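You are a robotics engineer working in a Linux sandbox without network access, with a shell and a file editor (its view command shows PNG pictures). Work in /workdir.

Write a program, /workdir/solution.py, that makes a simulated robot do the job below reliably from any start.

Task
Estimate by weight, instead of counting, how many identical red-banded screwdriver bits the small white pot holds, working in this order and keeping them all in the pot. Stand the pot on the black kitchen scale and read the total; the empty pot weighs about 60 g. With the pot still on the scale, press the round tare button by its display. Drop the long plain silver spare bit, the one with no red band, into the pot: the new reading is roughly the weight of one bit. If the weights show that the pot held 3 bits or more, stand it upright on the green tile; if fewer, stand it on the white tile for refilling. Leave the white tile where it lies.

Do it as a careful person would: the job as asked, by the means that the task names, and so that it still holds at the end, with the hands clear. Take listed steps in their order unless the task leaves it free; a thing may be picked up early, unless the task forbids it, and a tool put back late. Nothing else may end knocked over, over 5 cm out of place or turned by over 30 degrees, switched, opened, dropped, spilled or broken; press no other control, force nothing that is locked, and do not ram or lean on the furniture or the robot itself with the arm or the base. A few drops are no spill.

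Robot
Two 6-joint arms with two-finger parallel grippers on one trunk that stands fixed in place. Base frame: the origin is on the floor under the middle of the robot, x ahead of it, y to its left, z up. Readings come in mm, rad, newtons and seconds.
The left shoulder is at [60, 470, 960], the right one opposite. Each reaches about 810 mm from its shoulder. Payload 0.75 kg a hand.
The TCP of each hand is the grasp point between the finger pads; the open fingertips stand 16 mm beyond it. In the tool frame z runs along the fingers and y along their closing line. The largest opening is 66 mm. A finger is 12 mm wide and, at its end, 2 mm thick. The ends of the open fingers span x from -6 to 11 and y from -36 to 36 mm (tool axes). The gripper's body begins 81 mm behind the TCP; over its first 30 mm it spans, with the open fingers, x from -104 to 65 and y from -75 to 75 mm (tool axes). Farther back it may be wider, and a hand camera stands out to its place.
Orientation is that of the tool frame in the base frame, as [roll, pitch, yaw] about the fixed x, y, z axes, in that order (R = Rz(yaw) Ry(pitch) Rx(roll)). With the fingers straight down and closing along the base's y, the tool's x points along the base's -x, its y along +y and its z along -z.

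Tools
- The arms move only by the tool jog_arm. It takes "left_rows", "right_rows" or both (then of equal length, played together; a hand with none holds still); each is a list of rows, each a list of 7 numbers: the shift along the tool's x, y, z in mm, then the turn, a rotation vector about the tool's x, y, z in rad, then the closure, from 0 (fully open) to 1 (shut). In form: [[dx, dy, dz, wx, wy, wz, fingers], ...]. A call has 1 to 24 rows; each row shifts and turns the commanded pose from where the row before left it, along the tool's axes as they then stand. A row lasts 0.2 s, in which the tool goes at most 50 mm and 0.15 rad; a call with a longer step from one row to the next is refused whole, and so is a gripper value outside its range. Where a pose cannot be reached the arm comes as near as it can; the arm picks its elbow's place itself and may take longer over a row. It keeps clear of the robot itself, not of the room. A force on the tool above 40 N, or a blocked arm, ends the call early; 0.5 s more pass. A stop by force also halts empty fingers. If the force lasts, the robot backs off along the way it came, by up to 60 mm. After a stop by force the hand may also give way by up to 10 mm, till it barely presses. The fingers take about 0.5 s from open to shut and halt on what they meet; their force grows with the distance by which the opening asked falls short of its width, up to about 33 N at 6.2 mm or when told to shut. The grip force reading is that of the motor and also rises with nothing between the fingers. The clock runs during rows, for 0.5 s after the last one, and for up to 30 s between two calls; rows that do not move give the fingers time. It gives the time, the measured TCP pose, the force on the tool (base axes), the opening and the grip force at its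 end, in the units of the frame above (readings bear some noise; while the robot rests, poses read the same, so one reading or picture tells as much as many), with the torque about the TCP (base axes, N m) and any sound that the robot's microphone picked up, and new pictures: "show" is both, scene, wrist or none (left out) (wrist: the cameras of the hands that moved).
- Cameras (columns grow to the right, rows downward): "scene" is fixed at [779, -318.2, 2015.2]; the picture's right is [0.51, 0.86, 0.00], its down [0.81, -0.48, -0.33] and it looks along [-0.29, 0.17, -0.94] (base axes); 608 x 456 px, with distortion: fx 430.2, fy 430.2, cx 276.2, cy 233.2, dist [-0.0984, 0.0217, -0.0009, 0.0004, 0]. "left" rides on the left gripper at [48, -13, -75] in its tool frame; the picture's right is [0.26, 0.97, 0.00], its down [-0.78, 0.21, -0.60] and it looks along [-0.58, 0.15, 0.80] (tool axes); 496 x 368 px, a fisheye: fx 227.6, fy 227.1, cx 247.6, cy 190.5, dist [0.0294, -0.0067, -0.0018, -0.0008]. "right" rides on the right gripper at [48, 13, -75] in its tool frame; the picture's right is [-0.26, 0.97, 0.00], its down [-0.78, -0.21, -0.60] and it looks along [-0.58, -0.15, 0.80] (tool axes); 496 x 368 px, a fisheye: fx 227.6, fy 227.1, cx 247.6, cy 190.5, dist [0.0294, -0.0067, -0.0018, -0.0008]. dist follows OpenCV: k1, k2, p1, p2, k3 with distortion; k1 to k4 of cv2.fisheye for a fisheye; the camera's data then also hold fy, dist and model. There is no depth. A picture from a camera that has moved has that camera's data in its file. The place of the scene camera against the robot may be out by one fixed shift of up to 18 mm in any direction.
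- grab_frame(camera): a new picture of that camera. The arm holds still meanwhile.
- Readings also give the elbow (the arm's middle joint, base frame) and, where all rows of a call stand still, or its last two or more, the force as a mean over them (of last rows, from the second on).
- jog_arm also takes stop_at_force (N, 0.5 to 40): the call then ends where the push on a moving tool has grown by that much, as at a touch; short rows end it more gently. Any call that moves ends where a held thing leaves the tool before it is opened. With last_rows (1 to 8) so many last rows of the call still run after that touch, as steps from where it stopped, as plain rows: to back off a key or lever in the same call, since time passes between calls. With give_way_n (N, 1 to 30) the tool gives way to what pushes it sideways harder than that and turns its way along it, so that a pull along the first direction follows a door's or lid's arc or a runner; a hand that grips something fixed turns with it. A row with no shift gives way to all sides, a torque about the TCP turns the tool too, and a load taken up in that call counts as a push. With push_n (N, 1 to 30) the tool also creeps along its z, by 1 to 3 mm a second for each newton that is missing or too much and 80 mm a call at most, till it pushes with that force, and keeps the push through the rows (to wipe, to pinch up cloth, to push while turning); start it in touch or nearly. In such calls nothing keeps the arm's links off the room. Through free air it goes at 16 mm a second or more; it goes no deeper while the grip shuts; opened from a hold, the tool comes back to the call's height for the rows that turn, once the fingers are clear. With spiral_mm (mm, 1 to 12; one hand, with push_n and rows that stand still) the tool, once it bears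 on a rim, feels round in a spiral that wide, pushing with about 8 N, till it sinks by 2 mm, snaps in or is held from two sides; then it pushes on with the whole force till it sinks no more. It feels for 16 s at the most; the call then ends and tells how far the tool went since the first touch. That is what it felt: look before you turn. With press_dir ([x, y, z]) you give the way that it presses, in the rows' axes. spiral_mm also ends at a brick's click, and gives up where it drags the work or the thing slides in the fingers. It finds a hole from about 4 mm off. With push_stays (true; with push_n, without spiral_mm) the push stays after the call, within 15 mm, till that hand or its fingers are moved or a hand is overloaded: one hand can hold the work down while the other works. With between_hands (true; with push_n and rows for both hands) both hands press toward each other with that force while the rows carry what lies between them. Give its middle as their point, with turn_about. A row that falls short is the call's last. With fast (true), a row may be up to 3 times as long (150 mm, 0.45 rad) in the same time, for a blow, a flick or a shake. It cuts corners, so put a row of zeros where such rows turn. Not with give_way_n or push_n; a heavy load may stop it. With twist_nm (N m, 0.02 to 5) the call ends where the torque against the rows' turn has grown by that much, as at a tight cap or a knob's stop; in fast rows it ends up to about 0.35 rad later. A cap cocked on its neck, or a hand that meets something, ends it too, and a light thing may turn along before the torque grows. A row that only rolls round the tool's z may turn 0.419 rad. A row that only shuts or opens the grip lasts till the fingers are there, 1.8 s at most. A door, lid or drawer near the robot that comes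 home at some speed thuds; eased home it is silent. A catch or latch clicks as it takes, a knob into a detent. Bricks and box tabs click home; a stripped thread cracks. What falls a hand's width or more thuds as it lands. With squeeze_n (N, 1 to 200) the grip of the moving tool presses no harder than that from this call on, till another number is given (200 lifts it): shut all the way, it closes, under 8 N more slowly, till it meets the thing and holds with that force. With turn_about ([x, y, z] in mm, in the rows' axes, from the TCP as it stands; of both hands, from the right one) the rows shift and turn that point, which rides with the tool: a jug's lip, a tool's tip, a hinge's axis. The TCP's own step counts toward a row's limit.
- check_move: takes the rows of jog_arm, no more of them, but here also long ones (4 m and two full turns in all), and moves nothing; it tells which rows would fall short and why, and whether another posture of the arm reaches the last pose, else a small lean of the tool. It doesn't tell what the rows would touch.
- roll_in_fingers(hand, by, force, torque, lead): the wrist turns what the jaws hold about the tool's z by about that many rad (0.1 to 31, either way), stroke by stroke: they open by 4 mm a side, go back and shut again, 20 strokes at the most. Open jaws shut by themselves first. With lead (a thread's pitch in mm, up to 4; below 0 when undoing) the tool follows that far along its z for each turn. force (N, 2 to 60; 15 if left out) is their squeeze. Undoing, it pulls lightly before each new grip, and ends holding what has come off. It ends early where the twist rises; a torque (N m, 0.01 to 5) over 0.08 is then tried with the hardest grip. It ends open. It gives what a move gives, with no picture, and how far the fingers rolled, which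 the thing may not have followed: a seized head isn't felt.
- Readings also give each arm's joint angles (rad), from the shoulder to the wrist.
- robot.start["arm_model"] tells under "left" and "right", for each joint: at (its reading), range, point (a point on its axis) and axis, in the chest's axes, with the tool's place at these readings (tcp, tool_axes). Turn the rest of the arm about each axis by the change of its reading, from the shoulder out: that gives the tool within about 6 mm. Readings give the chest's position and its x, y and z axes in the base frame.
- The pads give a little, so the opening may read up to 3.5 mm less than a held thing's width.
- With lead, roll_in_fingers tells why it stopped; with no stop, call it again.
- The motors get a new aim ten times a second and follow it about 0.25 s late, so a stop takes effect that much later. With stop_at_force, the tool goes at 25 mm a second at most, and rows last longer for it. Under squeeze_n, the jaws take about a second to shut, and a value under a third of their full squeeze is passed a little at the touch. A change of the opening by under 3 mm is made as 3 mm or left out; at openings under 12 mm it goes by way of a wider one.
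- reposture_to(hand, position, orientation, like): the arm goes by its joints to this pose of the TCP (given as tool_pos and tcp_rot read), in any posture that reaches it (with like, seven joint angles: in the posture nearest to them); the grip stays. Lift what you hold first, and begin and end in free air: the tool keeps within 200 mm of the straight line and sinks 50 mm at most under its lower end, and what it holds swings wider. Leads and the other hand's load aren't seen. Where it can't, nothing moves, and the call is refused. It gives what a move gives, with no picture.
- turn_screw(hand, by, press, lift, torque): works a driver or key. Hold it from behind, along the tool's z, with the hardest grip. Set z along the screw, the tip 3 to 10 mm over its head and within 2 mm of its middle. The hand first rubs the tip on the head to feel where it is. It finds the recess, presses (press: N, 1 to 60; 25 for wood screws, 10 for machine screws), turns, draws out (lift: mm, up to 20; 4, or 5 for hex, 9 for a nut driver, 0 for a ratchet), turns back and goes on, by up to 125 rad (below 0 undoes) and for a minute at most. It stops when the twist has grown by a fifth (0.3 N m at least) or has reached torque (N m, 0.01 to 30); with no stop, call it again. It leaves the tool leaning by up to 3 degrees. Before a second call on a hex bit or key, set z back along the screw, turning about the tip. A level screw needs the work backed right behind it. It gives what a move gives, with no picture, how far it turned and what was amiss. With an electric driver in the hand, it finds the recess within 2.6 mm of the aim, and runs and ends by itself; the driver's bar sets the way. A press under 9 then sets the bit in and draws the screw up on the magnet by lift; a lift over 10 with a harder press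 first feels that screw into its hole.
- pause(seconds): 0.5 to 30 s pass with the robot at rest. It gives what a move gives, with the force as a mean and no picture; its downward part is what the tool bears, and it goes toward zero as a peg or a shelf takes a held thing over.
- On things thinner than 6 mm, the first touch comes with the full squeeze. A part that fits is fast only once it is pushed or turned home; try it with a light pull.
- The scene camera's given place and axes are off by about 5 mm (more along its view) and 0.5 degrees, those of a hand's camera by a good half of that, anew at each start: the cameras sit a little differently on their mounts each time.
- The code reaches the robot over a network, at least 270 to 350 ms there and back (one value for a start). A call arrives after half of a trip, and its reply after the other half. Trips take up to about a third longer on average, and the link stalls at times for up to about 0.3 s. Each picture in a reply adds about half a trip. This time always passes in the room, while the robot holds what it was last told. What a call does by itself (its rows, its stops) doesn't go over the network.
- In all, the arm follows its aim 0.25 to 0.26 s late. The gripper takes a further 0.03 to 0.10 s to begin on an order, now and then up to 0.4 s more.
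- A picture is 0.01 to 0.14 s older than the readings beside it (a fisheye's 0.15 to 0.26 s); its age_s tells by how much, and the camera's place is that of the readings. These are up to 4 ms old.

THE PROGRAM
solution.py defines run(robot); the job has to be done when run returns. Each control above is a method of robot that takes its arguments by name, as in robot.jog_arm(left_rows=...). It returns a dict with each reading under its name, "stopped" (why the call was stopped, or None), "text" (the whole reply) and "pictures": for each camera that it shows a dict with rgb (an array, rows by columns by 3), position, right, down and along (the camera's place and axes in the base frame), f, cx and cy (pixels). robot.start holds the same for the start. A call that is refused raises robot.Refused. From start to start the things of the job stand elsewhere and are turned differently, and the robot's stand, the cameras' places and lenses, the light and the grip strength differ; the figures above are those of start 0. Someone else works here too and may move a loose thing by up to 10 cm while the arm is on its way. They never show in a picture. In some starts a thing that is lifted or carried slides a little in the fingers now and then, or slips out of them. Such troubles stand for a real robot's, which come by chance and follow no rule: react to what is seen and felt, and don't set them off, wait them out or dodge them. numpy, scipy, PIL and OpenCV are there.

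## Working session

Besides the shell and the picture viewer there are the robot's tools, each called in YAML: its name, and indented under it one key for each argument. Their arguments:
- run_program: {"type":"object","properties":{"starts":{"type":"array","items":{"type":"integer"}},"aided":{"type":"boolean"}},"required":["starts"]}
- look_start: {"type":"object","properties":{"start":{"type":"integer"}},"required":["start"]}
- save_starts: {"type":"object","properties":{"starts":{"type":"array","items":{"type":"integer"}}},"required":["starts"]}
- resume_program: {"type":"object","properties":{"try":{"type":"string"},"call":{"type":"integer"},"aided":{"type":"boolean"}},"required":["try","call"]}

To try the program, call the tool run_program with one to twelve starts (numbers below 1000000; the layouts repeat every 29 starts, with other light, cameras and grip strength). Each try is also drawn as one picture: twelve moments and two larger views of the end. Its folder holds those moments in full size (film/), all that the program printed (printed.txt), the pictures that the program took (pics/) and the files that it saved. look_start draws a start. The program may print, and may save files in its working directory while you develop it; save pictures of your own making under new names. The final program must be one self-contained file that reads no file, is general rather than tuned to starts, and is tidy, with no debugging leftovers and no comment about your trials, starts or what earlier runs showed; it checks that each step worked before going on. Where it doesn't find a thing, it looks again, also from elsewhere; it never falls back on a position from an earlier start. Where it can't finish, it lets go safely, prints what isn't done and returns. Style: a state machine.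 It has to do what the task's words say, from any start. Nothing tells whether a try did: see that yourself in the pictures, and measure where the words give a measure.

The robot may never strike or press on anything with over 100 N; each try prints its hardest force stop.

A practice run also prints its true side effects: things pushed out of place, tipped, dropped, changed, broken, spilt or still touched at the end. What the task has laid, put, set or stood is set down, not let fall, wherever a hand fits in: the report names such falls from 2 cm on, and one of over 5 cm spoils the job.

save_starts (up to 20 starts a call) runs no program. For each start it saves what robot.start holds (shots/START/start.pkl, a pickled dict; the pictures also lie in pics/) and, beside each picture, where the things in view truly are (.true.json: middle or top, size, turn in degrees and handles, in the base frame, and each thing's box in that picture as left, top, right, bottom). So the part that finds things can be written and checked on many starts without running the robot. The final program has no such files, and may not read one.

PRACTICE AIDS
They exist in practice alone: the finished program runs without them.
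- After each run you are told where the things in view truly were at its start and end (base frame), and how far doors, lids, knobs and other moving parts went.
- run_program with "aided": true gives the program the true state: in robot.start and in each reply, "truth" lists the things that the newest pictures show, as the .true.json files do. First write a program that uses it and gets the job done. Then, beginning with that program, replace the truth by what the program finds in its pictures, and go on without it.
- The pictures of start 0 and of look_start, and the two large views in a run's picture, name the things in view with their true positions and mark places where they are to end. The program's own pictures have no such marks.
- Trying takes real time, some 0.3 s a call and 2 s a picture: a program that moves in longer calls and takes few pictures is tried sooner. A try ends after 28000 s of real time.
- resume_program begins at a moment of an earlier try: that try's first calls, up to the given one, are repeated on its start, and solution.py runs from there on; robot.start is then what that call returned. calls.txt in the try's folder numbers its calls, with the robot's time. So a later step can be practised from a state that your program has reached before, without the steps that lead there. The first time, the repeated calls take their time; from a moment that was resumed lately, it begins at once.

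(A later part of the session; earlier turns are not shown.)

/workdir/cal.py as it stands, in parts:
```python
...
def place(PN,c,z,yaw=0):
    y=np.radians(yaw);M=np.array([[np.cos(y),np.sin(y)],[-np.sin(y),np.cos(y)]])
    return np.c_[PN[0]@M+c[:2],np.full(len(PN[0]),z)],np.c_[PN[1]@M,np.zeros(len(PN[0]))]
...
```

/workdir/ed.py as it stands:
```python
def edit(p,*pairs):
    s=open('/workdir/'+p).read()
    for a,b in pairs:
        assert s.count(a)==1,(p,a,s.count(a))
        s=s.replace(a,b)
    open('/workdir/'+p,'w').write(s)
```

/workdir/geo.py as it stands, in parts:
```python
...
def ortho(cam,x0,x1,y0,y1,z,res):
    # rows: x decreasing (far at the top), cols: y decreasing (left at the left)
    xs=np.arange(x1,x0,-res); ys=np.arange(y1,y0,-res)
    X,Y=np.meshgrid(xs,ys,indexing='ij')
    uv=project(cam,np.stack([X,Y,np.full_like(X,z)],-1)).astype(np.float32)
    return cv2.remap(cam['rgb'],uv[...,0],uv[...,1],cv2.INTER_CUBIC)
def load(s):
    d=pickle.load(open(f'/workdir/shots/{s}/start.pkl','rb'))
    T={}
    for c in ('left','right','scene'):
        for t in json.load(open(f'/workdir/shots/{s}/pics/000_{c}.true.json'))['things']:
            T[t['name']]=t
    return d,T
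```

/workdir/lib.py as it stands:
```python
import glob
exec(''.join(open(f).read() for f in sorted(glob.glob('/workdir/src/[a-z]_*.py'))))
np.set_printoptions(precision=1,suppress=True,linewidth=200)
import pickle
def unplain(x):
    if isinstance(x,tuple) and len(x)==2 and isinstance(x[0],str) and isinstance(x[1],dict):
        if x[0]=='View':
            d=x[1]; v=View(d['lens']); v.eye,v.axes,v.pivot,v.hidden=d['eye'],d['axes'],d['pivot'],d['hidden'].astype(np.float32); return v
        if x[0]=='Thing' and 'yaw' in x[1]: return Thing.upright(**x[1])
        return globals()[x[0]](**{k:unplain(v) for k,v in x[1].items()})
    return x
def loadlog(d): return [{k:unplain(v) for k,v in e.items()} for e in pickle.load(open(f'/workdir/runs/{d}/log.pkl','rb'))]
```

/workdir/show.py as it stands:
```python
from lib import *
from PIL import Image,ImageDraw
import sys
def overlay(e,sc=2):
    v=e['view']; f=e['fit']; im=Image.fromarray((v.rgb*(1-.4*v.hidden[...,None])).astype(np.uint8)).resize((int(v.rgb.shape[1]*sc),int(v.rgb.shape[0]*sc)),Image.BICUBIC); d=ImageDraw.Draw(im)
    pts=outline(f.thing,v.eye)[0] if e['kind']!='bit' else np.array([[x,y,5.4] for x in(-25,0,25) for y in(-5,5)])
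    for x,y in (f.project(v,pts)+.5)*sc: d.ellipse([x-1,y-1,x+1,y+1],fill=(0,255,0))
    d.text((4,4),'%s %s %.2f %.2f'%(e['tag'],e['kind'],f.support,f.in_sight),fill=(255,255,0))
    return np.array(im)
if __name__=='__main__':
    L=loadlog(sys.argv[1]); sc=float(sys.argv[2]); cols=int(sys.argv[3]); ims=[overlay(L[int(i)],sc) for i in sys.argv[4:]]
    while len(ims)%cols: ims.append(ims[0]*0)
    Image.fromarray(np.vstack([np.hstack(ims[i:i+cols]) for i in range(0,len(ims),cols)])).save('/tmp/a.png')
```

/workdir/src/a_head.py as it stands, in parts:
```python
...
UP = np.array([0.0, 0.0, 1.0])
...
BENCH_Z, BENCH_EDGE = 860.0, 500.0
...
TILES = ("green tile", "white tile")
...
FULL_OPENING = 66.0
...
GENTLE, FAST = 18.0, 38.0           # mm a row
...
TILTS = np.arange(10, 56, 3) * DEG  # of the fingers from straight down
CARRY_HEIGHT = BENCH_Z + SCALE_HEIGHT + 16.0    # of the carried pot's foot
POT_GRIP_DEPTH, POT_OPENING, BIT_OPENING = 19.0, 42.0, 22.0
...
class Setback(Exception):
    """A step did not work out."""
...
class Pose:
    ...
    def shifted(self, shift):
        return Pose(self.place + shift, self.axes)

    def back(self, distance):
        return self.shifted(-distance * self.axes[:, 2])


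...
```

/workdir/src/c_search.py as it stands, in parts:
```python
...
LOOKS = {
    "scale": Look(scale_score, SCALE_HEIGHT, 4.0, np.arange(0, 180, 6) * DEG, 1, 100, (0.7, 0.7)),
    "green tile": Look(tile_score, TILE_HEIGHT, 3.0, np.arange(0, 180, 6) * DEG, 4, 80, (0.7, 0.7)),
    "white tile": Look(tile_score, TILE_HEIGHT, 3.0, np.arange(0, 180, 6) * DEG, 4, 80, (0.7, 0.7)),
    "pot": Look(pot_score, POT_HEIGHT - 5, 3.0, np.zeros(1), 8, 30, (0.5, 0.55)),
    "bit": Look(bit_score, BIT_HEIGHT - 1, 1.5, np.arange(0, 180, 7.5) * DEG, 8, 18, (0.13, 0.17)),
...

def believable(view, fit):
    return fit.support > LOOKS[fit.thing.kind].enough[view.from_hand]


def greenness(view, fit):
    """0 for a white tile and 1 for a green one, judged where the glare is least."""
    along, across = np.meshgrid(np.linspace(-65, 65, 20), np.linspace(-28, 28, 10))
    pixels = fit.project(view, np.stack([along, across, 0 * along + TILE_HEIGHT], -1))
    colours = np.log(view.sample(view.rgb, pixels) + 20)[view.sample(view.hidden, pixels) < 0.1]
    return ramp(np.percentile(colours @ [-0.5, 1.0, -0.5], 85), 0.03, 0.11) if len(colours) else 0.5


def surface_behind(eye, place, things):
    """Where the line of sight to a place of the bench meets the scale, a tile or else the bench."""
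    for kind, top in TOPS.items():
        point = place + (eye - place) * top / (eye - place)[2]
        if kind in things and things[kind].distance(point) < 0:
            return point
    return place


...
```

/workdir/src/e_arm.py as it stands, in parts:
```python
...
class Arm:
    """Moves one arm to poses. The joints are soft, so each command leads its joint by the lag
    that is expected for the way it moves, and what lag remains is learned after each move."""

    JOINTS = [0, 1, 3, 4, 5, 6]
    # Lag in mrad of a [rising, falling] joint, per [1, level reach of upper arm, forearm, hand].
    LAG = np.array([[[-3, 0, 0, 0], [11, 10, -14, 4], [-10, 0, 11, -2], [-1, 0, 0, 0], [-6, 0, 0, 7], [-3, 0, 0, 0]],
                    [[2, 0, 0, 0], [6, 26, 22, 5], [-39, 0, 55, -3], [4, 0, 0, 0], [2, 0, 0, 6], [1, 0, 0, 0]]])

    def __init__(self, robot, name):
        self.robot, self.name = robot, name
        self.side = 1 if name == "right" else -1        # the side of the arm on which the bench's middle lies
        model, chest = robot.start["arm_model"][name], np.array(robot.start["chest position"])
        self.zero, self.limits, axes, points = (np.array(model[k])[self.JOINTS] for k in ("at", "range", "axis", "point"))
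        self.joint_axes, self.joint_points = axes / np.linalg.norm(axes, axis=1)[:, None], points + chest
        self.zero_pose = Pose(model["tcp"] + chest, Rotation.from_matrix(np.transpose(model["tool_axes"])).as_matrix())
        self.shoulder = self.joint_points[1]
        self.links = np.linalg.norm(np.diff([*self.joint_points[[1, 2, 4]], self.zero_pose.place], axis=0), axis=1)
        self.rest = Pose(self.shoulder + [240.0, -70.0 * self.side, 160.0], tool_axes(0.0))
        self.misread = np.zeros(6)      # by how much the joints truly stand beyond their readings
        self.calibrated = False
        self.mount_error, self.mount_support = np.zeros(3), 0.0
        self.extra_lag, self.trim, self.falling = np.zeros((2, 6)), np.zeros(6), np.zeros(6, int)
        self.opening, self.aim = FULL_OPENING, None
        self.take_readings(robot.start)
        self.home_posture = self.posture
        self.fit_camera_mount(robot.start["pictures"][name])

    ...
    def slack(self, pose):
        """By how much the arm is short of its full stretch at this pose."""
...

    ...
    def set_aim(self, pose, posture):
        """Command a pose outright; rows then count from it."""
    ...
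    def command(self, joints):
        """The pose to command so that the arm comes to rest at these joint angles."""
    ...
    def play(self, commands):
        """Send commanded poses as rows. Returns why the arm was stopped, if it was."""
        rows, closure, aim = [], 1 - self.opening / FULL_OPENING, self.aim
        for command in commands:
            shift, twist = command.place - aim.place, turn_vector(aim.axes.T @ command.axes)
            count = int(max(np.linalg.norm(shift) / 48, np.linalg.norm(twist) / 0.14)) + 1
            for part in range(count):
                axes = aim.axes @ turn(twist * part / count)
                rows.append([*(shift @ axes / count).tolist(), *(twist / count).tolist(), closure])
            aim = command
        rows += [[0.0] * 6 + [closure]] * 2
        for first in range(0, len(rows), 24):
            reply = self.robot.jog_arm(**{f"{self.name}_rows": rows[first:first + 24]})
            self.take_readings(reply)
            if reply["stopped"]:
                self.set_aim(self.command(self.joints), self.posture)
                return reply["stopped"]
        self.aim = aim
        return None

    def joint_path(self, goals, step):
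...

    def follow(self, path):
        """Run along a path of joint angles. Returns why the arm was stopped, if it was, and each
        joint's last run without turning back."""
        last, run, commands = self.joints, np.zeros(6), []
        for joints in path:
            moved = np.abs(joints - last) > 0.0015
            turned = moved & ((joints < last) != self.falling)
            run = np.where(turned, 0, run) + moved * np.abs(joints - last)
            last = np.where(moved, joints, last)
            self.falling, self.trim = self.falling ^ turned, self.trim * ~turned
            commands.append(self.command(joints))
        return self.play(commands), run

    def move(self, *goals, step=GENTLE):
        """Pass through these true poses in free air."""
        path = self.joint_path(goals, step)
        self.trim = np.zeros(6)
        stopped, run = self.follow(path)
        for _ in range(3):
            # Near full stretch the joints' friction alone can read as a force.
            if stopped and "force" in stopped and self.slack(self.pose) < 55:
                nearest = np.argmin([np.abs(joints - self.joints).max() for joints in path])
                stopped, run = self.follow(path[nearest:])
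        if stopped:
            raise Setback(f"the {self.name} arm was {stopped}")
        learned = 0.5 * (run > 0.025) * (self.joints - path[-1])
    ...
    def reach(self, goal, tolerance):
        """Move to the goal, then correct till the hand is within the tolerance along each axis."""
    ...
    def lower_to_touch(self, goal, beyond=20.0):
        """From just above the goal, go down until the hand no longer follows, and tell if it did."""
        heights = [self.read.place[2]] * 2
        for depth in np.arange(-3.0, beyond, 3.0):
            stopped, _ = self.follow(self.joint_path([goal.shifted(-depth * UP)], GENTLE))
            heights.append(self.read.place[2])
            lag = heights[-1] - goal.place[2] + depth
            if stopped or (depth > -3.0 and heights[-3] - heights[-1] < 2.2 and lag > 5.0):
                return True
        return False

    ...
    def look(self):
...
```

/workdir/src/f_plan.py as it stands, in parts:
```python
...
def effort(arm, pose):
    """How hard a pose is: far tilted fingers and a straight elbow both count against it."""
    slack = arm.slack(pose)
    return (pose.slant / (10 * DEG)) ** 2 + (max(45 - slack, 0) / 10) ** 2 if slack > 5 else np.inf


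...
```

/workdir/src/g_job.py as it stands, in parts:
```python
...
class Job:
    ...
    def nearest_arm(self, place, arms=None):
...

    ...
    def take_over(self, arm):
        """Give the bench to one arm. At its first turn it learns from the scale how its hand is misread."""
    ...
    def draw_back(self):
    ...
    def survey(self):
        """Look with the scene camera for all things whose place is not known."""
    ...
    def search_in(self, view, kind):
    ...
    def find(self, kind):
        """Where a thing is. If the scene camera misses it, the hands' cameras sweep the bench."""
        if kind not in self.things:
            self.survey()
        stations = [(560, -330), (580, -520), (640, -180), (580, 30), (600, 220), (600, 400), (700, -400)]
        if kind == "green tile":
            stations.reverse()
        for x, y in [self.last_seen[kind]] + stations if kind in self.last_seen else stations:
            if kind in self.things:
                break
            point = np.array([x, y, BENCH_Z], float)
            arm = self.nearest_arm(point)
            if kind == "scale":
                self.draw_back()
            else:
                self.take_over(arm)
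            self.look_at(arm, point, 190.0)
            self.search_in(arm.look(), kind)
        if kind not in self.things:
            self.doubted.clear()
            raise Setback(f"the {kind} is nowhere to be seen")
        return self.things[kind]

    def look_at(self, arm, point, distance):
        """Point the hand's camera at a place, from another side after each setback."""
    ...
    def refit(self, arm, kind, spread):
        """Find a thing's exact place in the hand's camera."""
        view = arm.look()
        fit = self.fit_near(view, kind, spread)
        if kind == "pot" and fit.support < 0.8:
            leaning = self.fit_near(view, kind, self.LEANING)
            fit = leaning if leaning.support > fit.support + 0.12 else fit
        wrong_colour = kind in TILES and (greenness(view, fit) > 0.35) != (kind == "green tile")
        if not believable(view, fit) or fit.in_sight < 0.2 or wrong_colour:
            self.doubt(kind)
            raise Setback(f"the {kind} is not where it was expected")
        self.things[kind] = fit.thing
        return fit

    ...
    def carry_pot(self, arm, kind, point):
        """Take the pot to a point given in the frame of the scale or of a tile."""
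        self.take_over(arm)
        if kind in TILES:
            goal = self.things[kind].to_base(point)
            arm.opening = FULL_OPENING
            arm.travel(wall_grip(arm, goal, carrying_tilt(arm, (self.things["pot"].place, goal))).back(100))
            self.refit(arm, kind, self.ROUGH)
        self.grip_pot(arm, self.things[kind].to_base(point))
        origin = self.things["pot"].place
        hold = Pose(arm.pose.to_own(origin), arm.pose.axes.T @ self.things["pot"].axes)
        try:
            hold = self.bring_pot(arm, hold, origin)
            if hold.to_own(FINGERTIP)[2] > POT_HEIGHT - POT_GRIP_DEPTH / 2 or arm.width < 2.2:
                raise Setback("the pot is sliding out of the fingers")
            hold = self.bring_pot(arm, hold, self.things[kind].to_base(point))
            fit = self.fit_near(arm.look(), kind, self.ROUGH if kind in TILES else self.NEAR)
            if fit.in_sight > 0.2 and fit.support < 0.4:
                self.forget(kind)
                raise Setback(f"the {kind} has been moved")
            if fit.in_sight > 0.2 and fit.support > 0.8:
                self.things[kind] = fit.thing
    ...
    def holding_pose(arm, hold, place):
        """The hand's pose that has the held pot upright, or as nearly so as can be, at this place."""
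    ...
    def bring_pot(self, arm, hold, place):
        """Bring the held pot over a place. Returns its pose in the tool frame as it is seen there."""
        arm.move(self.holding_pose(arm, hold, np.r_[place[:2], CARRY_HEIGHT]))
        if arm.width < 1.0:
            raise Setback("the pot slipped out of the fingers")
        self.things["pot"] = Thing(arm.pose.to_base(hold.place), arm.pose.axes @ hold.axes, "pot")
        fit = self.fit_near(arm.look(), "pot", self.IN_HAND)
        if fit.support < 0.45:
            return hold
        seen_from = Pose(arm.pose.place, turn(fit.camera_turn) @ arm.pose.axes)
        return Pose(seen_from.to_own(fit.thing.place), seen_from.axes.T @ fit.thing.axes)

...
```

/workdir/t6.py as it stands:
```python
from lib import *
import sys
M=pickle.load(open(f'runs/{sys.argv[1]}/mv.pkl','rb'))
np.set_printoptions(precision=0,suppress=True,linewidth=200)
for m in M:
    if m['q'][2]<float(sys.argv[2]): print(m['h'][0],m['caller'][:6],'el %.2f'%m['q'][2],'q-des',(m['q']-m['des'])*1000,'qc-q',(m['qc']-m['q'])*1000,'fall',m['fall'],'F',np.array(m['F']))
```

```bash
cd /workdir && python - <<'E'
from ed import edit
edit('src/e_arm.py',
('''    JOINTS = [0, 1, 3, 4, 5, 6]
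''','''    JOINTS = [0, 1, 3, 4, 5, 6]
    ELBOW, PITCH_JOINTS = 2, [1, 2, 4]  # among these
'''),
('''        self.opening, self.aim = FULL_OPENING, None
''','''        self.stiff_below = 0.0          # the elbow angle below which friction reads as too great a force
        self.opening, self.aim = FULL_OPENING, None
'''),
('''            if reply["stopped"]:
                self.set_aim(self.command''','''            if reply["stopped"]:
                self.falling[self.PITCH_JOINTS] = 1
                self.set_aim(self.command'''),
('''    def follow(self, path):
        """Run along a path of joint angles. Returns why the arm was stopped, if it was, and each
        joint's last run without turning back."""
        last, run, commands = self.joints, np.zeros(6), []
        for joints in path:
            moved = np.abs(joints - last) > 0.0015
            turned = moved & ((joints < last) != self.falling)
            run = np.where(turned, 0, run) + moved * np.abs(joints - last)
            last = np.where(moved, joints, last)
            self.falling, self.trim = self.falling ^ turned, self.trim * ~turned
            commands.append(self.command(joints))
        return self.play(commands), run

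    def move(self, *goals, step=GENTLE):
        """Pass through these true poses in free air."""
        path = self.joint_path(goals, step)
        self.trim = np.zeros(6)
        stopped, run = self.follow(path)
        for _ in range(3):
            # Near full stretch the joints' friction alone can read as a force.
            if stopped and "force" in stopped and self.slack(self.pose) < 55:
                nearest = np.argmin([np.abs(joints - self.joints).max() for joints in path])
                stopped, run = self.follow(path[nearest:])
        if stopped:
''','''    def commands_in_turns(self, start, end):
        """Near full stretch the friction of pitch joints that turn against each other reads as a
        great force. So turn, bit by bit, first those that raise the hand, then those that lower it."""
        pitch = self.PITCH_JOINTS
        stages = np.linspace(start, end, int(np.abs(end - start)[pitch].max() / 0.06) + 2)
        for before, after in zip(stages, stages[1:]):
            raised = after.copy()
            raised[pitch] = np.minimum(before, after)[pitch]
            for falling, joints in ((1, raised), (0, after)):
                self.falling[pitch] = falling
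                yield from [self.command(joints)] * 2

    def commands(self, path):
        """The commands for a path of joint angles, and each joint's last run without turning back."""
        last, run, commands = self.joints, np.zeros(6), []
        for joints in path:
            moved = np.abs(joints - last) > 0.0015
            turned = moved & ((joints < last) != self.falling)
            run = np.where(turned, 0, run) + moved * np.abs(joints - last)
            self.falling, self.trim = self.falling ^ turned, self.trim * ~turned
            if min(joints[self.ELBOW], last[self.ELBOW]) < self.stiff_below:
                commands += self.commands_in_turns(last, joints)
                run = np.zeros(6)
            else:
                commands.append(self.command(joints))
            last = np.where(moved, joints, last)
        return commands, run

    def follow(self, path):
        """Run along a path of joint angles. Returns why the arm was stopped, if it was, and the
        joints' last runs."""
        for _ in range(3):
            commands, run = self.commands(path)
            stopped = self.play(commands)
            if not (stopped and "force" in stopped and self.joints[self.ELBOW] < 1.0):
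                break
            self.stiff_below = max(self.stiff_below, self.joints[self.ELBOW] + 0.12)
            path = path[np.argmin([np.abs(joints - self.joints).max() for joints in path]):]
        return stopped, run

    def move(self, *goals, step=GENTLE):
        """Pass through these true poses in free air."""
        path = self.joint_path(goals, step)
        self.trim = np.zeros(6)
        stopped, run = self.follow(path)
        if stopped:
'''),
('''            stopped, _ = self.follow(self.joint_path([goal.shifted(-depth * UP)], GENTLE))
''','''            self.follow(self.joint_path([goal.shifted(-depth * UP)], GENTLE))
'''),
('''            if stopped or (depth > -3.0 and heights[-3] - heights[-1] < 2.2 and lag > 5.0):
''','''            if depth > -3.0 and abs(heights[-3] - heights[-1]) < 2.2 and lag > 5.0:
'''))
edit('src/a_head.py',('SCALE_HEIGHT + 16.0 ','SCALE_HEIGHT + 19.0 '))
edit('src/c_search.py',
('''def believable(view, fit):
    return fit.support > LOOKS[fit.thing.kind].enough[view.from_hand]


''',''),
('''def surface_behind(''','''def believable(view, fit):
    kind = fit.thing.kind
    if kind in TILES and view.from_hand and (greenness(view, fit) > 0.35) != (kind == "green tile"):
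        return False
    return fit.support > LOOKS[kind].enough[view.from_hand]


def surface_behind('''))
edit('src/g_job.py',
('''        wrong_colour = kind in TILES and (greenness(view, fit) > 0.35) != (kind == "green tile")
        if not believable(view, fit) or fit.in_sight < 0.2 or wrong_colour:
''','''        if not believable(view, fit) or fit.in_sight < 0.2:
'''),
('''        if kind not in self.things:
            self.survey()
        stations''','''        if kind == "pot" and kind not in self.things and kind in self.last_seen:
            self.search_round(self.last_seen[kind], kind)       # glare on the pan can hide it from above
        if kind not in self.things:
            self.survey()
        stations'''),
('''        for x, y in [self.last_seen[kind]] + stations if kind in self.last_seen else stations:
            if kind in self.things:
                break
            point = np.array([x, y, BENCH_Z], float)
            arm = self.nearest_arm(point)
            if kind == "scale":
                self.draw_back()
            else:
                self.take_over(arm)
            self.look_at(arm, point, 190.0)
            self.search_in(arm.look(), kind)
        if kind not in self.things:
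            self.doubted.clear()
            raise Setback(f"the {kind} is nowhere to be seen")
        return self.things[kind]
''','''        for station in [self.last_seen[kind]] + stations if kind in self.last_seen else stations:
            if kind not in self.things:
                self.search_round(station, kind)
        if kind not in self.things:
            self.doubted.clear()
            raise Setback(f"the {kind} is nowhere to be seen")
        return self.things[kind]

    def search_round(self, place, kind):
        point = np.r_[place, BENCH_Z]
        arm = self.nearest_arm(point)
        if kind == "scale":
            self.draw_back()
        else:
            self.take_over(arm)
        self.look_at(arm, point, 190.0)
        self.search_in(arm.look(), kind)
'''),
('''        origin = self.things["pot"].place
        hold =''','''        origin, width = self.things["pot"].place, arm.width
        hold ='''),
('or arm.width < 2.2:','or arm.width < 0.55 * width:'),
('''        arm.move(self.holding_pose(arm, hold, np.r_[place[:2], CARRY_HEIGHT]))
        if arm.width < 1.0:''','''        arm.reach(self.holding_pose(arm, hold, np.r_[place[:2], CARRY_HEIGHT]), (9.0, 9.0, 5.0))
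        if arm.width < 1.0:'''))
edit('src/f_plan.py',('(max(45 - slack, 0) / 10) ** 2','(max(48 - slack, 0) / 9) ** 2'))
E
grep -n "w 1\.[0-9]" runs/0[01]*/detail.txt | head; ./devbuild.sh
```

```text
runs/012_start10/detail.txt:86:      #85 r move [619.3 -76.  938.5] err [-0.6  0.3 -1.1] el 1.06 tilt 49 F 6 w 1.9
```

run_program:
  starts: [9,6,12,13,14,16]
  aided: true

```text
start 9: the program ran to its end; ended at 313 s after 163 calls; force stops 9, the hardest at 40 N; side effects: none; picture: runs/022_start9/film.png
truly, at the start (base frame, mm): glue pot middle [681.0, -244.0, 885.0], turned 2.0 degrees; kitchen scale pan top [620.0, -98.0, 878.0], turned 180.0 degrees; kitchen scale tare button middle [565.0, 6.0, 879.0], slid to -0.0 (shut 0.0, open 2.0); long driver bit middle [522.0, -278.0, 863.0], turned 26.0 degrees; green subway tile middle [665.0, 279.0, 864.0], turned 59.0 degrees; white subway tile middle [621.0, -547.0, 864.0], turned 156.0 degrees; kitchen scale middle [620.0, -80.0, 869.0], turned 180.0 degrees
truly, at the end (base frame, mm): glue pot middle [668.0, 277.0, 893.0], turned 55.0 degrees; kitchen scale pan top [620.0, -98.0, 878.0], turned 180.0 degrees; kitchen scale tare button middle [565.0, 6.0, 879.0], slid to -0.0 (shut 0.0, open 2.0); long driver bit middle [664.0, 278.0, 875.0], turned 57.0 degrees; green subway tile middle [665.0, 279.0, 864.0], turned 59.0 degrees; white subway tile middle [621.0, -547.0, 864.0], turned 156.0 degrees; patched panel middle [620.0, 530.0, 869.0], turned -90.0 degrees
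truly, parts that move: kitchen scale tare button slides from 0 (shut) to 2 (open) mm: -0 at the start, -0 to 2 on the way, -0 at the end; trim bench middle drawer slides from 0 (shut) to 360 (open) mm: 0 at the start, 0 to 0 on the way, 0 at the end; trim bench right drawer slides from 0 (shut) to 360 (open) mm: 0 at the start, 0 to 0 on the way, 0 at the end; trim bench left drawer slides from 0 (shut) to 360 (open) mm: 0 at the start, 0 to 0 on the way, 0 at the end
[72] The pot with its bits weighs 126 g.
[171] One bit weighs 11 g, so the pot held about 6 bits.
[198] STOP right stopped in row 3 (right hand): the force on the tool passed its limit at 40 N (the readings are from after the stop); the commanded pose is now the measured one el 0.43 w 4.6 [3.0, 3.8, -5.2]
[217] STOP right stopped in row 4 (right hand): the force on the tool passed its limit at 40 N (the readings are from after the stop); the commanded pose is now the measured one el 0.48 w 4.6 [-6.8, -6.5, -7.0]
[228] STOP right stopped in row 3 (right hand): the force on the tool passed its limit at 40 N (the readings are from after the stop); the commanded pose is now the measured one el 0.51 w 41.6 [-4.1, -4.1, -6.8]
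[230] STOP right stopped in row 3 (right hand): the force on the tool passed its limit at 40 N (the readings are from after the stop); the commanded pose is now the measured one el 0.50 w 41.6 [25.2, 27.7, 1.2]
[233] STOP right stopped in row 4 (right hand): the force on the tool passed its limit at 40 N (the readings are from after the stop); the commanded pose is now the measured one el 0.51 w 41.6 [-2.8, -3.7, -7.0]
[233] Setback while trying to stand the pot on its tile: the right arm was stopped in row 4 (right hand): the force on the tool passed its limit at 40 N (the readings are from after the stop); the commanded pose is now the measured one.
[235] STOP right stopped in row 1 (right hand): the force on the tool passed its limit at 40 N (the readings are from after the stop); the commanded pose is now the measured one el 0.51 w 55.4 [-3.6, -4.6, -5.8]
[241] STOP right stopped in row 14 (right hand): the force on the tool passed its limit at 40 N (the readings are from after the stop); the commanded pose is now the measured one el 0.57 w 55.4 [-1.0, -0.9, -5.9]
[245] STOP right stopped in row 9 (right hand): the force on the tool passed its limit at 40 N (the readings are from after the stop); the commanded pose is now the measured one el 0.59 w 55.4 [16.1, 18.1, 0.2]
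[253] STOP right stopped in row 9 (right hand): the force on the tool passed its limit at 40 N (the readings are from after the stop); the commanded pose is now the measured one el 0.75 w 65.3 [2.9, 2.7, -6.4]
[307] The pot stands on the green tile.
[313] Done.

start 6: the program ran to its end; ended at 383 s after 185 calls; force stops 0; side effects: none; picture: runs/022_start6/film.png
truly, at the start (base frame, mm): glue pot middle [692.0, -239.0, 885.0], turned -101.0 degrees; kitchen scale pan top [620.0, -83.0, 878.0], turned -180.0 degrees; kitchen scale tare button middle [565.0, 21.0, 879.0], slid to -0.0 (shut 0.0, open 2.0); long driver bit middle [534.0, -274.0, 863.0], turned -76.0 degrees; green subway tile middle [681.0, 160.0, 864.0], turned 75.0 degrees; white subway tile middle [601.0, -433.0, 864.0], turned 91.0 degrees; kitchen scale middle [620.0, -65.0, 869.0], turned -180.0 degrees
truly, at the end (base frame, mm): glue pot middle [679.0, 161.0, 893.0], turned -49.0 degrees; kitchen scale pan top [620.0, -83.0, 878.0], turned 180.0 degrees; kitchen scale tare button middle [565.0, 21.0, 879.0], slid to -0.0 (shut 0.0, open 2.0); long driver bit middle [685.0, 165.0, 882.0], turned -118.0 degrees; green subway tile middle [681.0, 160.0, 864.0], turned 75.0 degrees; white subway tile middle [601.0, -433.0, 864.0], turned 91.0 degrees; patched panel middle [620.0, 430.0, 869.0], turned -90.0 degrees
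truly, parts that move: kitchen scale tare button slides from 0 (shut) to 2 (open) mm: -0 at the start, -0 to 2 on the way, -0 at the end; trim bench middle drawer slides from 0 (shut) to 360 (open) mm: 0 at the start, 0 to 0 on the way, 0 at the end; trim bench right drawer slides from 0 (shut) to 360 (open) mm: 0 at the start, 0 to 0 on the way, 0 at the end; trim bench left drawer slides from 0 (shut) to 360 (open) mm: 0 at the start, 0 to 0 on the way, 0 at the end
[76] The pot with its bits weighs 126 g.
[127] Setback while trying to drop the spare bit into the pot: the bit is not where it was expected.
[175] STOP right stopped in row 3 (right hand): the held thing left the tool; the commanded pose is now the measured one el 0.88 w 0.0 [-0.1, 0.7, -8.2]
[175] Setback while trying to drop the spare bit into the pot: the right arm was stopped in row 3 (right hand): the held thing left the tool; the commanded pose is now the measured one.
[281] One bit weighs 11 g, so the pot held about 6 bits.
[375] The pot stands on the green tile.
[382] Done.

start 12: the program ran to its end; ended at 295 s after 153 calls; force stops 0; side effects: none; picture: runs/022_start12/film.png
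truly, at the start (base frame, mm): glue pot middle [689.0, -262.0, 885.0], turned -107.0 degrees; kitchen scale pan top [620.0, -93.0, 878.0], turned 180.0 degrees; kitchen scale tare button middle [565.0, 11.0, 879.0], slid to -0.0 (shut 0.0, open 2.0); long driver bit middle [523.0, -393.0, 863.0], turned -161.0 degrees; green subway tile middle [655.0, 327.0, 864.0], turned -22.0 degrees; white subway tile middle [656.0, -419.0, 864.0], turned 24.0 degrees; kitchen scale middle [620.0, -75.0, 869.0], turned 180.0 degrees
truly, at the end (base frame, mm): glue pot middle [655.0, 329.0, 893.0], turned -40.0 degrees; kitchen scale pan top [620.0, -93.0, 878.0], turned 180.0 degrees; kitchen scale tare button middle [565.0, 11.0, 879.0], slid to -0.0 (shut 0.0, open 2.0); green subway tile middle [655.0, 327.0, 864.0], turned -22.0 degrees; white subway tile middle [656.0, -419.0, 864.0], turned 24.0 degrees; patched panel middle [620.0, 580.0, 869.0], turned -90.0 degrees
truly, parts that move: kitchen scale tare button slides from 0 (shut) to 2 (open) mm: -0 at the start, -0 to 2 on the way, -0 at the end; trim bench middle drawer slides from 0 (shut) to 360 (open) mm: 0 at the start, 0 to 0 on the way, 0 at the end; trim bench right drawer slides from 0 (shut) to 360 (open) mm: 0 at the start, 0 to 0 on the way, 0 at the end; trim bench left drawer slides from 0 (shut) to 360 (open) mm: 0 at the start, 0 to 0 on the way, 0 at the end
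[68] The pot with its bits weighs 126 g.
[166] One bit weighs 11 g, so the pot held about 6 bits.
[227] Setback while trying to stand the pot on its tile: the pot is not where it was expected.
[288] The pot stands on the green tile.
[294] Done.

start 13: the program ran to its end; ended at 261 s after 139 calls; force stops 0; side effects: none; picture: runs/022_start13/film.png
truly, at the start (base frame, mm): glue pot middle [662.0, -247.0, 885.0], turned 133.0 degrees; kitchen scale pan top [620.0, -84.0, 878.0], turned 180.0 degrees; kitchen scale tare button middle [565.0, 20.0, 879.0], slid to -0.0 (shut 0.0, open 2.0); long driver bit middle [525.0, -304.0, 863.0], turned 80.0 degrees; green subway tile middle [637.0, 301.0, 864.0], turned -123.0 degrees; white subway tile middle [564.0, -497.0, 864.0], turned 90.0 degrees; kitchen scale middle [620.0, -66.0, 869.0], turned 180.0 degrees
truly, at the end (base frame, mm): glue pot middle [639.0, 302.0, 893.0], turned -175.0 degrees; kitchen scale pan top [620.0, -84.0, 878.0], turned 180.0 degrees; kitchen scale tare button middle [565.0, 20.0, 879.0], slid to -0.0 (shut 0.0, open 2.0); long driver bit middle [637.0, 295.0, 887.0], turned 86.0 degrees; green subway tile middle [637.0, 301.0, 864.0], turned -123.0 degrees; white subway tile middle [564.0, -497.0, 864.0], turned 90.0 degrees; patched panel middle [620.0, 530.0, 869.0], turned -90.0 degrees
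truly, parts that move: kitchen scale tare button slides from 0 (shut) to 2 (open) mm: -0 at the start, -0 to 2 on the way, -0 at the end; trim bench middle drawer slides from 0 (shut) to 360 (open) mm: 0 at the start, 0 to 0 on the way, 0 at the end; trim bench right drawer slides from 0 (shut) to 360 (open) mm: 0 at the start, 0 to 0 on the way, 0 at the end; trim bench left drawer slides from 0 (shut) to 360 (open) mm: 0 at the start, 0 to 0 on the way, 0 at the end
[75] The pot with its bits weighs 126 g.
[170] One bit weighs 11 g, so the pot held about 6 bits.
[254] The pot stands on the green tile.
[260] Done.

start 14: the program ran to its end; ended at 269 s after 144 calls; force stops 1, the hardest at 40 N; side effects: none; picture: runs/022_start14/film.png
truly, at the start (base frame, mm): glue pot middle [600.0, -240.0, 885.0], turned -90.0 degrees; kitchen scale pan top [620.0, -88.0, 878.0], turned 180.0 degrees; kitchen scale tare button middle [565.0, 16.0, 879.0], slid to -0.0 (shut 0.0, open 2.0); long driver bit middle [521.0, -313.0, 863.0], turned 160.0 degrees; green subway tile middle [575.0, 271.0, 864.0], turned -132.0 degrees; white subway tile middle [698.0, -397.0, 864.0], turned -106.0 degrees; kitchen scale middle [620.0, -70.0, 869.0], turned 180.0 degrees
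truly, at the end (base frame, mm): glue pot middle [577.0, 269.0, 893.0], turned -52.0 degrees; kitchen scale pan top [620.0, -88.0, 878.0], turned 180.0 degrees; kitchen scale tare button middle [565.0, 16.0, 879.0], slid to -0.0 (shut 0.0, open 2.0); green subway tile middle [575.0, 271.0, 864.0], turned -132.0 degrees; white subway tile middle [698.0, -397.0, 864.0], turned -106.0 degrees; patched panel middle [620.0, 530.0, 869.0], turned -90.0 degrees
truly, parts that move: kitchen scale tare button slides from 0 (shut) to 2 (open) mm: -0 at the start, -0 to 2 on the way, -0 at the end; trim bench middle drawer slides from 0 (shut) to 360 (open) mm: 0 at the start, 0 to 0 on the way, 0 at the end; trim bench right drawer slides from 0 (shut) to 360 (open) mm: 0 at the start, 0 to 0 on the way, 0 at the end; trim bench left drawer slides from 0 (shut) to 360 (open) mm: 0 at the start, 0 to 0 on the way, 0 at the end
[73] The pot with its bits weighs 126 g.
[170] One bit weighs 11 g, so the pot held about 6 bits.
[236] STOP left stopped in row 2 (left hand): the force on the tool passed its limit at 40 N (the readings are from after the stop); the commanded pose is now the measured one el 0.71 w 6.3 [26.1, -23.7, 0.1]
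[262] The pot stands on the green tile.
[269] Done.

start 16: the program ran to its end; ended at 268 s after 140 calls; force stops 0; side effects: none; picture: runs/022_start16/film.png
truly, at the start (base frame, mm): glue pot middle [610.0, -269.0, 885.0], turned -31.0 degrees; kitchen scale pan top [620.0, -78.0, 878.0], turned -180.0 degrees; kitchen scale tare button middle [565.0, 26.0, 879.0], slid to -0.0 (shut 0.0, open 2.0); long driver bit middle [521.0, -410.0, 863.0], turned -81.0 degrees; green subway tile middle [674.0, 300.0, 864.0], turned -49.0 degrees; white subway tile middle [678.0, -424.0, 864.0], turned 54.0 degrees; kitchen scale middle [620.0, -60.0, 869.0], turned -180.0 degrees
truly, at the end (base frame, mm): glue pot middle [676.0, 300.0, 893.0], turned 15.0 degrees; kitchen scale pan top [620.0, -78.0, 878.0], turned 180.0 degrees; kitchen scale tare button middle [565.0, 26.0, 879.0], slid to -0.0 (shut 0.0, open 2.0); long driver bit middle [677.0, 307.0, 887.0], turned 125.0 degrees; green subway tile middle [674.0, 300.0, 864.0], turned -49.0 degrees; white subway tile middle [678.0, -424.0, 864.0], turned 54.0 degrees; patched panel middle [620.0, 530.0, 869.0], turned -90.0 degrees
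truly, parts that move: kitchen scale tare button slides from 0 (shut) to 2 (open) mm: -0 at the start, -0 to 2 on the way, -0 at the end; trim bench middle drawer slides from 0 (shut) to 360 (open) mm: 0 at the start, 0 to 0 on the way, 0 at the end; trim bench right drawer slides from 0 (shut) to 360 (open) mm: 0 at the start, 0 to 0 on the way, 0 at the end; trim bench left drawer slides from 0 (shut) to 360 (open) mm: 0 at the start, 0 to 0 on the way, 0 at the end
[72] The pot with its bits weighs 126 g.
[169] One bit weighs 11 g, so the pot held about 6 bits.
[261] The pot stands on the green tile.
[268] Done.
```

```bash
cd /workdir && awk '/\[171\]/,/\[253\]/' runs/022_start9/detail.txt | cut -c1-150; python t6.py 022_start9 0.7
```

```text
[171] One bit weighs 11 g, so the pot held about 6 bits.
      #87 l move [576.5  84.  990. ] err [-0.6 -1.4  0.9] el 1.11 tilt 46 F 27 w 66.0
      #88 l move [ 299.9  540.3 1120. ] err [-0.6 -2.3  0.1] el 1.73 tilt 0 F 15 w 66.0
      #89 r move [ 545.2 -123.6  976.9] err [-0.3  1.  -1.6] el 1.59 tilt 52 F 18 w 66.0
  FIT 25 grip_pot pot sup 0.95 1.00 step [ 2.2 -0.4 -0.8] cam [-0.8  0.5  0. ] true [ 1.9 -2.6 -0.8] tilt 0
      #91 r move [ 571.1 -100.6  950.4] err [ 0.4 -1.5 -1.6] el 1.46 tilt 52 F 17 w 41.9
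  FIT 26 grip_pot pot sup 0.82 0.92 step [-0.1  0.7  0.6] cam [-0.4  0.6 -0. ] true [ 1.7 -1.9 -0.2] tilt 0
      #93 r move [598.1 -73.5 921.6] err [ 1.1 -1.4  0.5] el 1.26 tilt 52 F 23 w 41.9
  FIT 27 grip_pot pot sup 0.61 0.74 step [-0.1  0.2  0.1] cam [0.1 0.8 0. ] true [ 1.7 -1.7 -0.1] tilt 0
  FIT 28 grip_pot pot sup 0.77 0.75 step [1.2 0.8 1.3] cam [0. 0. 0.] slant 3 true [ 2.9 -1.1  1.1] tilt 0
      #96 r move [602.  -73.4 941.3] err [-1.2  0.5 -3. ] el 1.16 tilt 49 F 26 w 5.0
  FIT 29 bring_pot pot sup 0.78 0.63 step [ 1.6 -0.1 -2. ] cam [-5.4  4.1 -1.1] true [-0.7 -3.9  5. ] tilt 5
      #98 r move [516.2  88.3 943.4] err [ 2.2 -0.3 -5.3] el 0.42 tilt 43 F 35 w 5.0
[198] STOP right stopped in row 3 (right hand): the force on the tool passed its limit at 40 N (the readings are from after the stop); the commanded p
      #101 r reach [516.2  88.3 943.4] err [ -2.5  -2.8 -30.7] el 0.49 tilt 41 F 20 w 4.6
      #102 r reach [516.2  88.3 943.4] err [ -1.8  -4.8 -17.3] el 0.47 tilt 41 F 31 w 4.6
      #103 r reach [516.2  88.3 943.4] err [-1.3  0.6 -5. ] el 0.44 tilt 43 F 15 w 4.6
  FIT 30 bring_pot pot sup 0.83 0.63 step [ 0.8  0.2 -0.3] cam [ 0.  -0.2 -0.6] true [ 2.  -0.3  2.5] tilt 1
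  FIT 31 carry_pot scale sup 0.97 0.34 step [ 2.2  2.6 -0.6] cam [-0.1 -0.5 -0.7] true [-2.4 -2.6  1. ] tilt 0
      #106 r move [518.   91.4 915. ] err [-0.3  1.1 -0.3] el 0.36 tilt 42 F 6 w 4.6
      #107 r lower_to_touch [518.   91.4 909. ] err [-1.5  3.7 -1.8] el 0.42 tilt 43 F 31 w 4.6
      #108 r lower_to_touch [518.   91.4 906. ] err [0.5 1.  1.1] el 0.48 tilt 43 F 35 w 4.6
[217] STOP right stopped in row 4 (right hand): the force on the tool passed its limit at 40 N (the readings are from after the stop); the commanded p
      #111 r lower_to_touch [518.   91.4 903. ] err [1.8 0.3 4.1] el 0.50 tilt 43 F 33 w 4.6
      #112 r lower_to_touch [518.   91.4 900. ] err [0.  1.  7.3] el 0.50 tilt 43 F 21 w 4.6
[228] STOP right stopped in row 3 (right hand): the force on the tool passed its limit at 40 N (the readings are from after the stop); the commanded p
[230] STOP right stopped in row 3 (right hand): the force on the tool passed its limit at 40 N (the readings are from after the stop); the commanded p
[233] STOP right stopped in row 4 (right hand): the force on the tool passed its limit at 40 N (the readings are from after the stop); the commanded p
      #120 r move [500.   62.8 943.9] err [25.8 38.7 25.6] el 0.51 tilt 52 F 8 w 41.6
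[233] Setback while trying to stand the pot on its tile: the right arm was stopped in row 4 (right hand): the force on the tool passed its limit at 40
[235] STOP right stopped in row 1 (right hand): the force on the tool passed its limit at 40 N (the readings are from after the stop); the commanded p
[241] STOP right stopped in row 14 (right hand): the force on the tool passed its limit at 40 N (the readings are from after the stop); the commanded 
[245] STOP right stopped in row 9 (right hand): the force on the tool passed its limit at 40 N (the readings are from after the stop); the commanded p
      #128 r move [517.3  87.4 990. ] err [-0.1  2.2  4.7] el 0.70 tilt 53 F 9 w 55.4
[253] STOP right stopped in row 9 (right hand): the force on the tool passed its limit at 40 N (the readings are from after the stop); the commanded p
r move el 0.42 q-des [ -3.  20. -25.   1.   9.   3.] qc-q [  5. -25.   3.  -1.  -6.   1.] fall [0 0 1 1 0 0] F [-23. -26.  -4.]
r reach el 0.49 q-des [ -1.  19.  46.   8. -19.  -8.] qc-q [  0. -28. -51.  -9.  18.  10.] fall [1 0 0 1 0 0] F [-12. -14.  -8.]
r reach el 0.47 q-des [  1.   7.  24. -15.  11.  15.] qc-q [ -1. -17. -29.   6.   7.  -5.] fall [1 0 0 1 0 0] F [-20. -23.  -6.]
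r reach el 0.44 q-des [ 1.  8. -2.  4.  4.  1.] qc-q [ -2. -17.  -3.   5.  -5.  -5.] fall [1 0 0 0 0 1] F [-10. -11.  -1.]
r move el 0.36 q-des [  1.  26. -52.  -2.  31.   3.] qc-q [  3. -35.  47.   1. -33.  -0.] fall [0 0 0 1 0 0] F [3. 3. 4.]
r lower_ el 0.42 q-des [  3.  15. -22.   8.   2.   1.] qc-q [  1. -25.  17.   1.  -3.  -6.] fall [0 0 0 0 0 1] F [20. 23.  6.]
r lower_ el 0.48 q-des [ -1. -12.  27.   9. -28. -14.] qc-q [ -0.   3. -32. -10.  27.   9.] fall [1 0 0 1 0 1] F [22. 26.  8.]
r lower_ el 0.50 q-des [ -1. -17.  29.  -1. -31.   1.] qc-q [ -0.   8. -34.  -0.  30.   1.] fall [1 0 0 1 0 0] F [20. 24. 11.]
r lower_ el 0.50 q-des [ -1. -17.  17.  10. -15.  -5.] qc-q [ -0.   8. -22.  -1.  14.   0.] fall [1 0 0 0 0 1] F [13. 13.  9.]
r move el 0.51 q-des [   8.  183. -365.   -4.   37.   17.] qc-q [ -0. -58.  -1.   8. -11.  -5.] fall [1 1 1 0 1 1] F [-3. -4. -7.]
r move el 0.70 q-des [  1.   8. -28.   4.  17.  -3.] qc-q [ -2. -17.  24.   5. -19.  -2.] fall [1 0 0 0 0 1] F [5. 5. 6.]
```

```bash
cd /workdir && awk '/\[166\]/,/\[288\]/' runs/022_start12/detail.txt | cut -c1-150 | sed -n 1,60p
```

```text
[166] One bit weighs 11 g, so the pot held about 6 bits.
      #85 l move [571.   92.6 990. ] err [ 0.4 -0.9 -1.3] el 1.10 tilt 46 F 24 w 65.7
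      #86 l move [ 300.   540.  1120.1] err [-1.7 -0.3 -0.1] el 1.71 tilt 0 F 11 w 65.7
      #87 r move [ 555.4 -110.4 1004.7] err [ 0.1  1.2 -0.2] el 1.24 tilt 37 F 15 w 66.1
  FIT 27 grip_pot pot sup 0.97 1.00 step [-0.2  1.2  0.5] cam [-1.   1.1 -0. ] true [  1.7 -10.5   9.6] tilt 0
      #89 r move [574.3 -92.4 971.8] err [-0.3 -0.7 -0.1] el 1.16 tilt 37 F 22 w 42.2
  FIT 28 grip_pot pot sup 0.95 0.89 step [ 1.4 -0.2 -0.4] cam [-0.8  1.2  0. ] true [  3.1 -10.7   9.3] tilt 0
      #91 r move [597.5 -73.3 933.3] err [ 0.2 -0.6  0.1] el 1.01 tilt 37 F 25 w 42.2
  FIT 29 grip_pot pot sup 0.77 0.79 step [1.6 0.3 0.6] cam [-0.3  0.9 -0.1] true [  4.7 -10.4   9.9] tilt 0
  FIT 30 grip_pot pot sup 0.87 0.78 step [2.4 0.7 1.3] cam [0. 0. 0.] slant 2 true [  5.5 -10.   10.6] tilt 0
      #94 r move [598.4 -73.1 942.4] err [ 0.1  0.6 -3.2] el 0.99 tilt 37 F 12 w 3.4
  FIT 31 bring_pot pot sup 0.88 0.55 step [-1.8  0.9  0.5] cam [0.8 5.4 0.6] true [ 2.7 -9.8 12.1] tilt 4
      #96 r move [542.3 -26.3 942. ] err [-1.8 -0.3 -5.1] el 1.01 tilt 34 F 16 w 3.0
      #97 r reach [542.3 -26.3 942. ] err [0.2 0.9 4. ] el 1.00 tilt 35 F 11 w 2.7
  FIT 32 bring_pot pot sup 0.88 0.64 step [ 1.5  0.2 -7.2] cam [-3.2 -0.8 -1. ] true [ 4.9 -9.7 16.8] tilt 2
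  FIT 33 carry_pot scale sup 1.00 0.22 step [8.5 5.  7.7] cam [ 0.   1.5 -0.8] true [ 6.  -2.1  4.3] tilt 0
      #100 r move [549.4 -21.3 946.9] err [ 1.1 -1.1 -1.4] el 0.87 tilt 32 F 31 w 2.3
      #101 r lower_to_touch [549.4 -21.3 940.9] err [2.  0.8 1. ] el 0.88 tilt 33 F 28 w 2.3
      #102 r lower_to_touch [549.4 -21.3 937.9] err [1.8 0.7 4. ] el 0.89 tilt 33 F 24 w 2.3
      #103 r lower_to_touch [549.4 -21.3 934.9] err [2.2 0.9 6.8] el 0.89 tilt 33 F 25 w 2.3
      #106 r move [532.9 -41.3 980.5] err [ 0.7 -0.8 -1.2] el 1.01 tilt 33 F 28 w 42.2
      #107 r move [ 517.6  -60.3 1017.2] err [ 0.4 -1.1 -0.2] el 1.08 tilt 32 F 28 w 66.1
  FIT 34 carry_pot pot sup 0.99 1.00 step [ 0.8 -4.3 -1.2] cam [-0.5  1.   0.3] true [-0.6 -5.9 11.2] tilt 0
  FIT 35 refresh scale sup 0.99 0.42 step [-3.8 -0.7  2.3] cam [ 0.   0.3 -0.1] true [ 2.1 -2.7  6.6] tilt 0
      #110 r move [ 518.   -61.4 1017. ] err [ 0.5 -1.4  0.2] el 1.08 tilt 32 F 22 w 66.1
      #111 r move [ 300.  -540.  1120.1] err [-0.4  0.3 -0. ] el 1.75 tilt 0 F 16 w 66.1
      #112 l move [564.7 331.5 968.8] err [-2.8  0.6 -2.1] el 1.96 tilt 55 F 12 w 65.7
  FIT 36 carry_pot green tile sup 1.00 0.94 step [ -3.9 -16.1  -5.4] cam [-0.1 -0.1  0.3] true [ -5.1 -13.4  -4.9] tilt 0
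      #114 l move [513.6  -4.  983.8] err [ 1.2 -0.7  1.9] el 1.27 tilt 56 F 14 w 65.7
  FIT 37 grip_pot pot sup 0.68 1.00 step [ -5.9  -3.8 -14.7] cam [-0.1 -0.4  0.1] true [-6.5 -9.6 -3.5] tilt 0
  FIT 38 grip_pot pot sup 0.84 1.00 step [ -5.4  -5.  -16.1] cam [0. 0. 0.] slant 1 true [ -6.  -10.8  -4.9] tilt 0
      #116 l move [527.2 -36.5 943.9] err [ 0.  -0.8  1.2] el 1.11 tilt 55 F 20 w 41.8
  FIT 39 grip_pot pot sup 0.73 0.94 step [ 0.4  0.4 -0.2] cam [-0.1 -0.5 -0. ] slant 1 true [ -5.6 -10.5  -5.1] tilt 0
  FIT 40 grip_pot pot sup 0.73 0.94 step [-0.2  0.6 -0.6] cam [0. 0. 0.] true [ -6.2 -10.3  -5.5] tilt 0
      #118 l move [549.4 -68.9 916.3] err [-0.1 -0.1  0.3] el 0.82 tilt 55 F 28 w 41.8
  FIT 41 grip_pot pot sup 0.51 0.74 step [ 0.6  0.3 -0.3] cam [0.2 0.2 0. ] slant 1 true [ -5.  -10.2  -5.4] tilt 0
  FIT 42 grip_pot pot sup 0.55 0.74 step [ 0.9 -0.1  0.2] cam [0. 0. 0.] slant 3 true [ -4.7 -10.5  -4.8] tilt 0
[227] Setback while trying to stand the pot on its tile: the pot is not where it was expected.
      #121 l move [490.8  18.1 990. ] err [ 0.8  0.1 -1.4] el 1.45 tilt 55 F 20 w 55.9
      #122 l move [ 300.   540.  1120.1] err [-1.1  0.2 -0.5] el 1.71 tilt 0 F 9 w 65.7
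      #123 r move [ 536.6 -115.4 1033.4] err [2.4 0.2 3.4] el 0.99 tilt 28 F 27 w 66.1
  SEARCH 43 hand pot None [582. -35. 878.]
      #125 r move [ 539.  -115.2 1036.8] err [1.3 1.2 3. ] el 0.98 tilt 29 F 27 w 66.1
      #126 r move [ 300.  -540.  1120.1] err [-1.4 -1.4 -0.1] el 1.74 tilt 0 F 15 w 66.1
  SEARCH 44 scene pot [583.3 -34.6 877.9] [582. -35. 878.]
      #128 l move [562.5 315.8 968.2] err [-2.3  0.3 -2.6] el 1.91 tilt 52 F 13 w 65.7
  FIT 45 carry_pot green tile sup 1.00 1.00 step [-0.5  0.9 -0. ] cam [-0.1  0.5  0. ] true [ -5.6 -12.5  -5. ] tilt 0
      #130 l move [512.5   3.4 976.9] err [ 0.6 -0.8  1. ] el 1.27 tilt 52 F 16 w 65.7
  FIT 46 grip_pot pot sup 0.81 1.00 step [-8.4 -8.2 -5.6] cam [0.8 0.5 0.2] true [-7.1 -7.9 -5.7] tilt 0
      #132 l move [523.3 -31.2 945.5] err [-0.5 -0.1  0.8] el 1.11 tilt 52 F 21 w 41.8
  FIT 47 grip_pot pot sup 0.70 0.93 step [ 0.4 -0.7  0.9] cam [0.5 0.2 0. ] true [-6.7 -8.6 -4.8] tilt 0
  FIT 48 grip_pot pot sup 0.74 0.91 step [ 1.2 -2.1  0.9] cam [0. 0. 0.] slant 1 true [-5.9 -9.9 -4.8] tilt 0
      #134 l move [545.  -63.3 917. ] err [-0.4  0.   0.3] el 0.83 tilt 52 F 28 w 41.8
  FIT 49 grip_pot pot sup 0.74 0.73 step [ 0.8 -0.1 -0.2] cam [0.  0.5 0. ] true [-6.  -8.7 -5. ] tilt 0
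  FIT 50 grip_pot pot sup 0.77 0.74 step [ 1.5 -0.4  0.1] cam [0. 0. 0.] true [-5.3 -9.  -4.8] tilt 0
      #137 l move [544.4 -64.8 941.7] err [-0.4 -0.1 -2.3] el 0.79 tilt 52 F 9 w 6.8
  FIT 51 bring_pot pot sup 0.69 0.55 step [-4.5 -1.   0. ] cam [ 0.9  2.  -1.8] true [-4.1 -9.3 -5.2] tilt 2
      #139 l move [637.4 282.9 941.7] err [-0.5  0.2 -3.8] el 1.55 tilt 50 F 20 w 6.8
  FIT 52 bring_pot pot sup 0.67 0.55 step [-0.7 -0.   1.8] cam [ 1.8  0.2 -0.6] true [ -4.3 -13.2  -1. ] tilt 1
  FIT 53 carry_pot green tile sup 1.00 0.20 step [ 0.2  0.4 -0.1] cam [0.1 0.2 0. ] true [ -5.5 -12.1  -5.1] tilt 0
```

```bash
cd /workdir && cat > t8.py <<'E'
from geo import *
from PIL import Image,ImageDraw
ims=[]
for s in (0,10,22,23,9,39):
    d,T=load(s); im=ortho(d['pictures']['scene'],440,760,-600,500,860,1.0)
    im=Image.fromarray(np.ascontiguousarray(im).astype(np.uint8)); dr=ImageDraw.Draw(im)
    for y in range(0,1100,60): dr.line([y,260,y+20,260],fill=(255,0,0))
    dr.text((4,4),str(s)); ims.append(np.array(im)[130:])
    print(s,{k:v['centre'] for k,v in T.items() if 'bench' in k or 'scale' in k})
Image.fromarray(np.vstack(ims)).save('/tmp/a.png')
E
python t8.py; python show.py 022_start12 1.5 2 41 42 && cp /tmp/a.png /tmp/b.png; python t8.py >/dev/null
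```

```text
Traceback (most recent call last):
  File "/workdir/t8.py", line 9, in <module>
    print(s,{k:v['centre'] for k,v in T.items() if 'bench' in k or 'scale' in k})
               ~^^^^^^^^^^
KeyError: 'centre'
Traceback (most recent call last):
  File "/workdir/t8.py", line 9, in <module>
    print(s,{k:v['centre'] for k,v in T.items() if 'bench' in k or 'scale' in k})
               ~^^^^^^^^^^
KeyError: 'centre'
```

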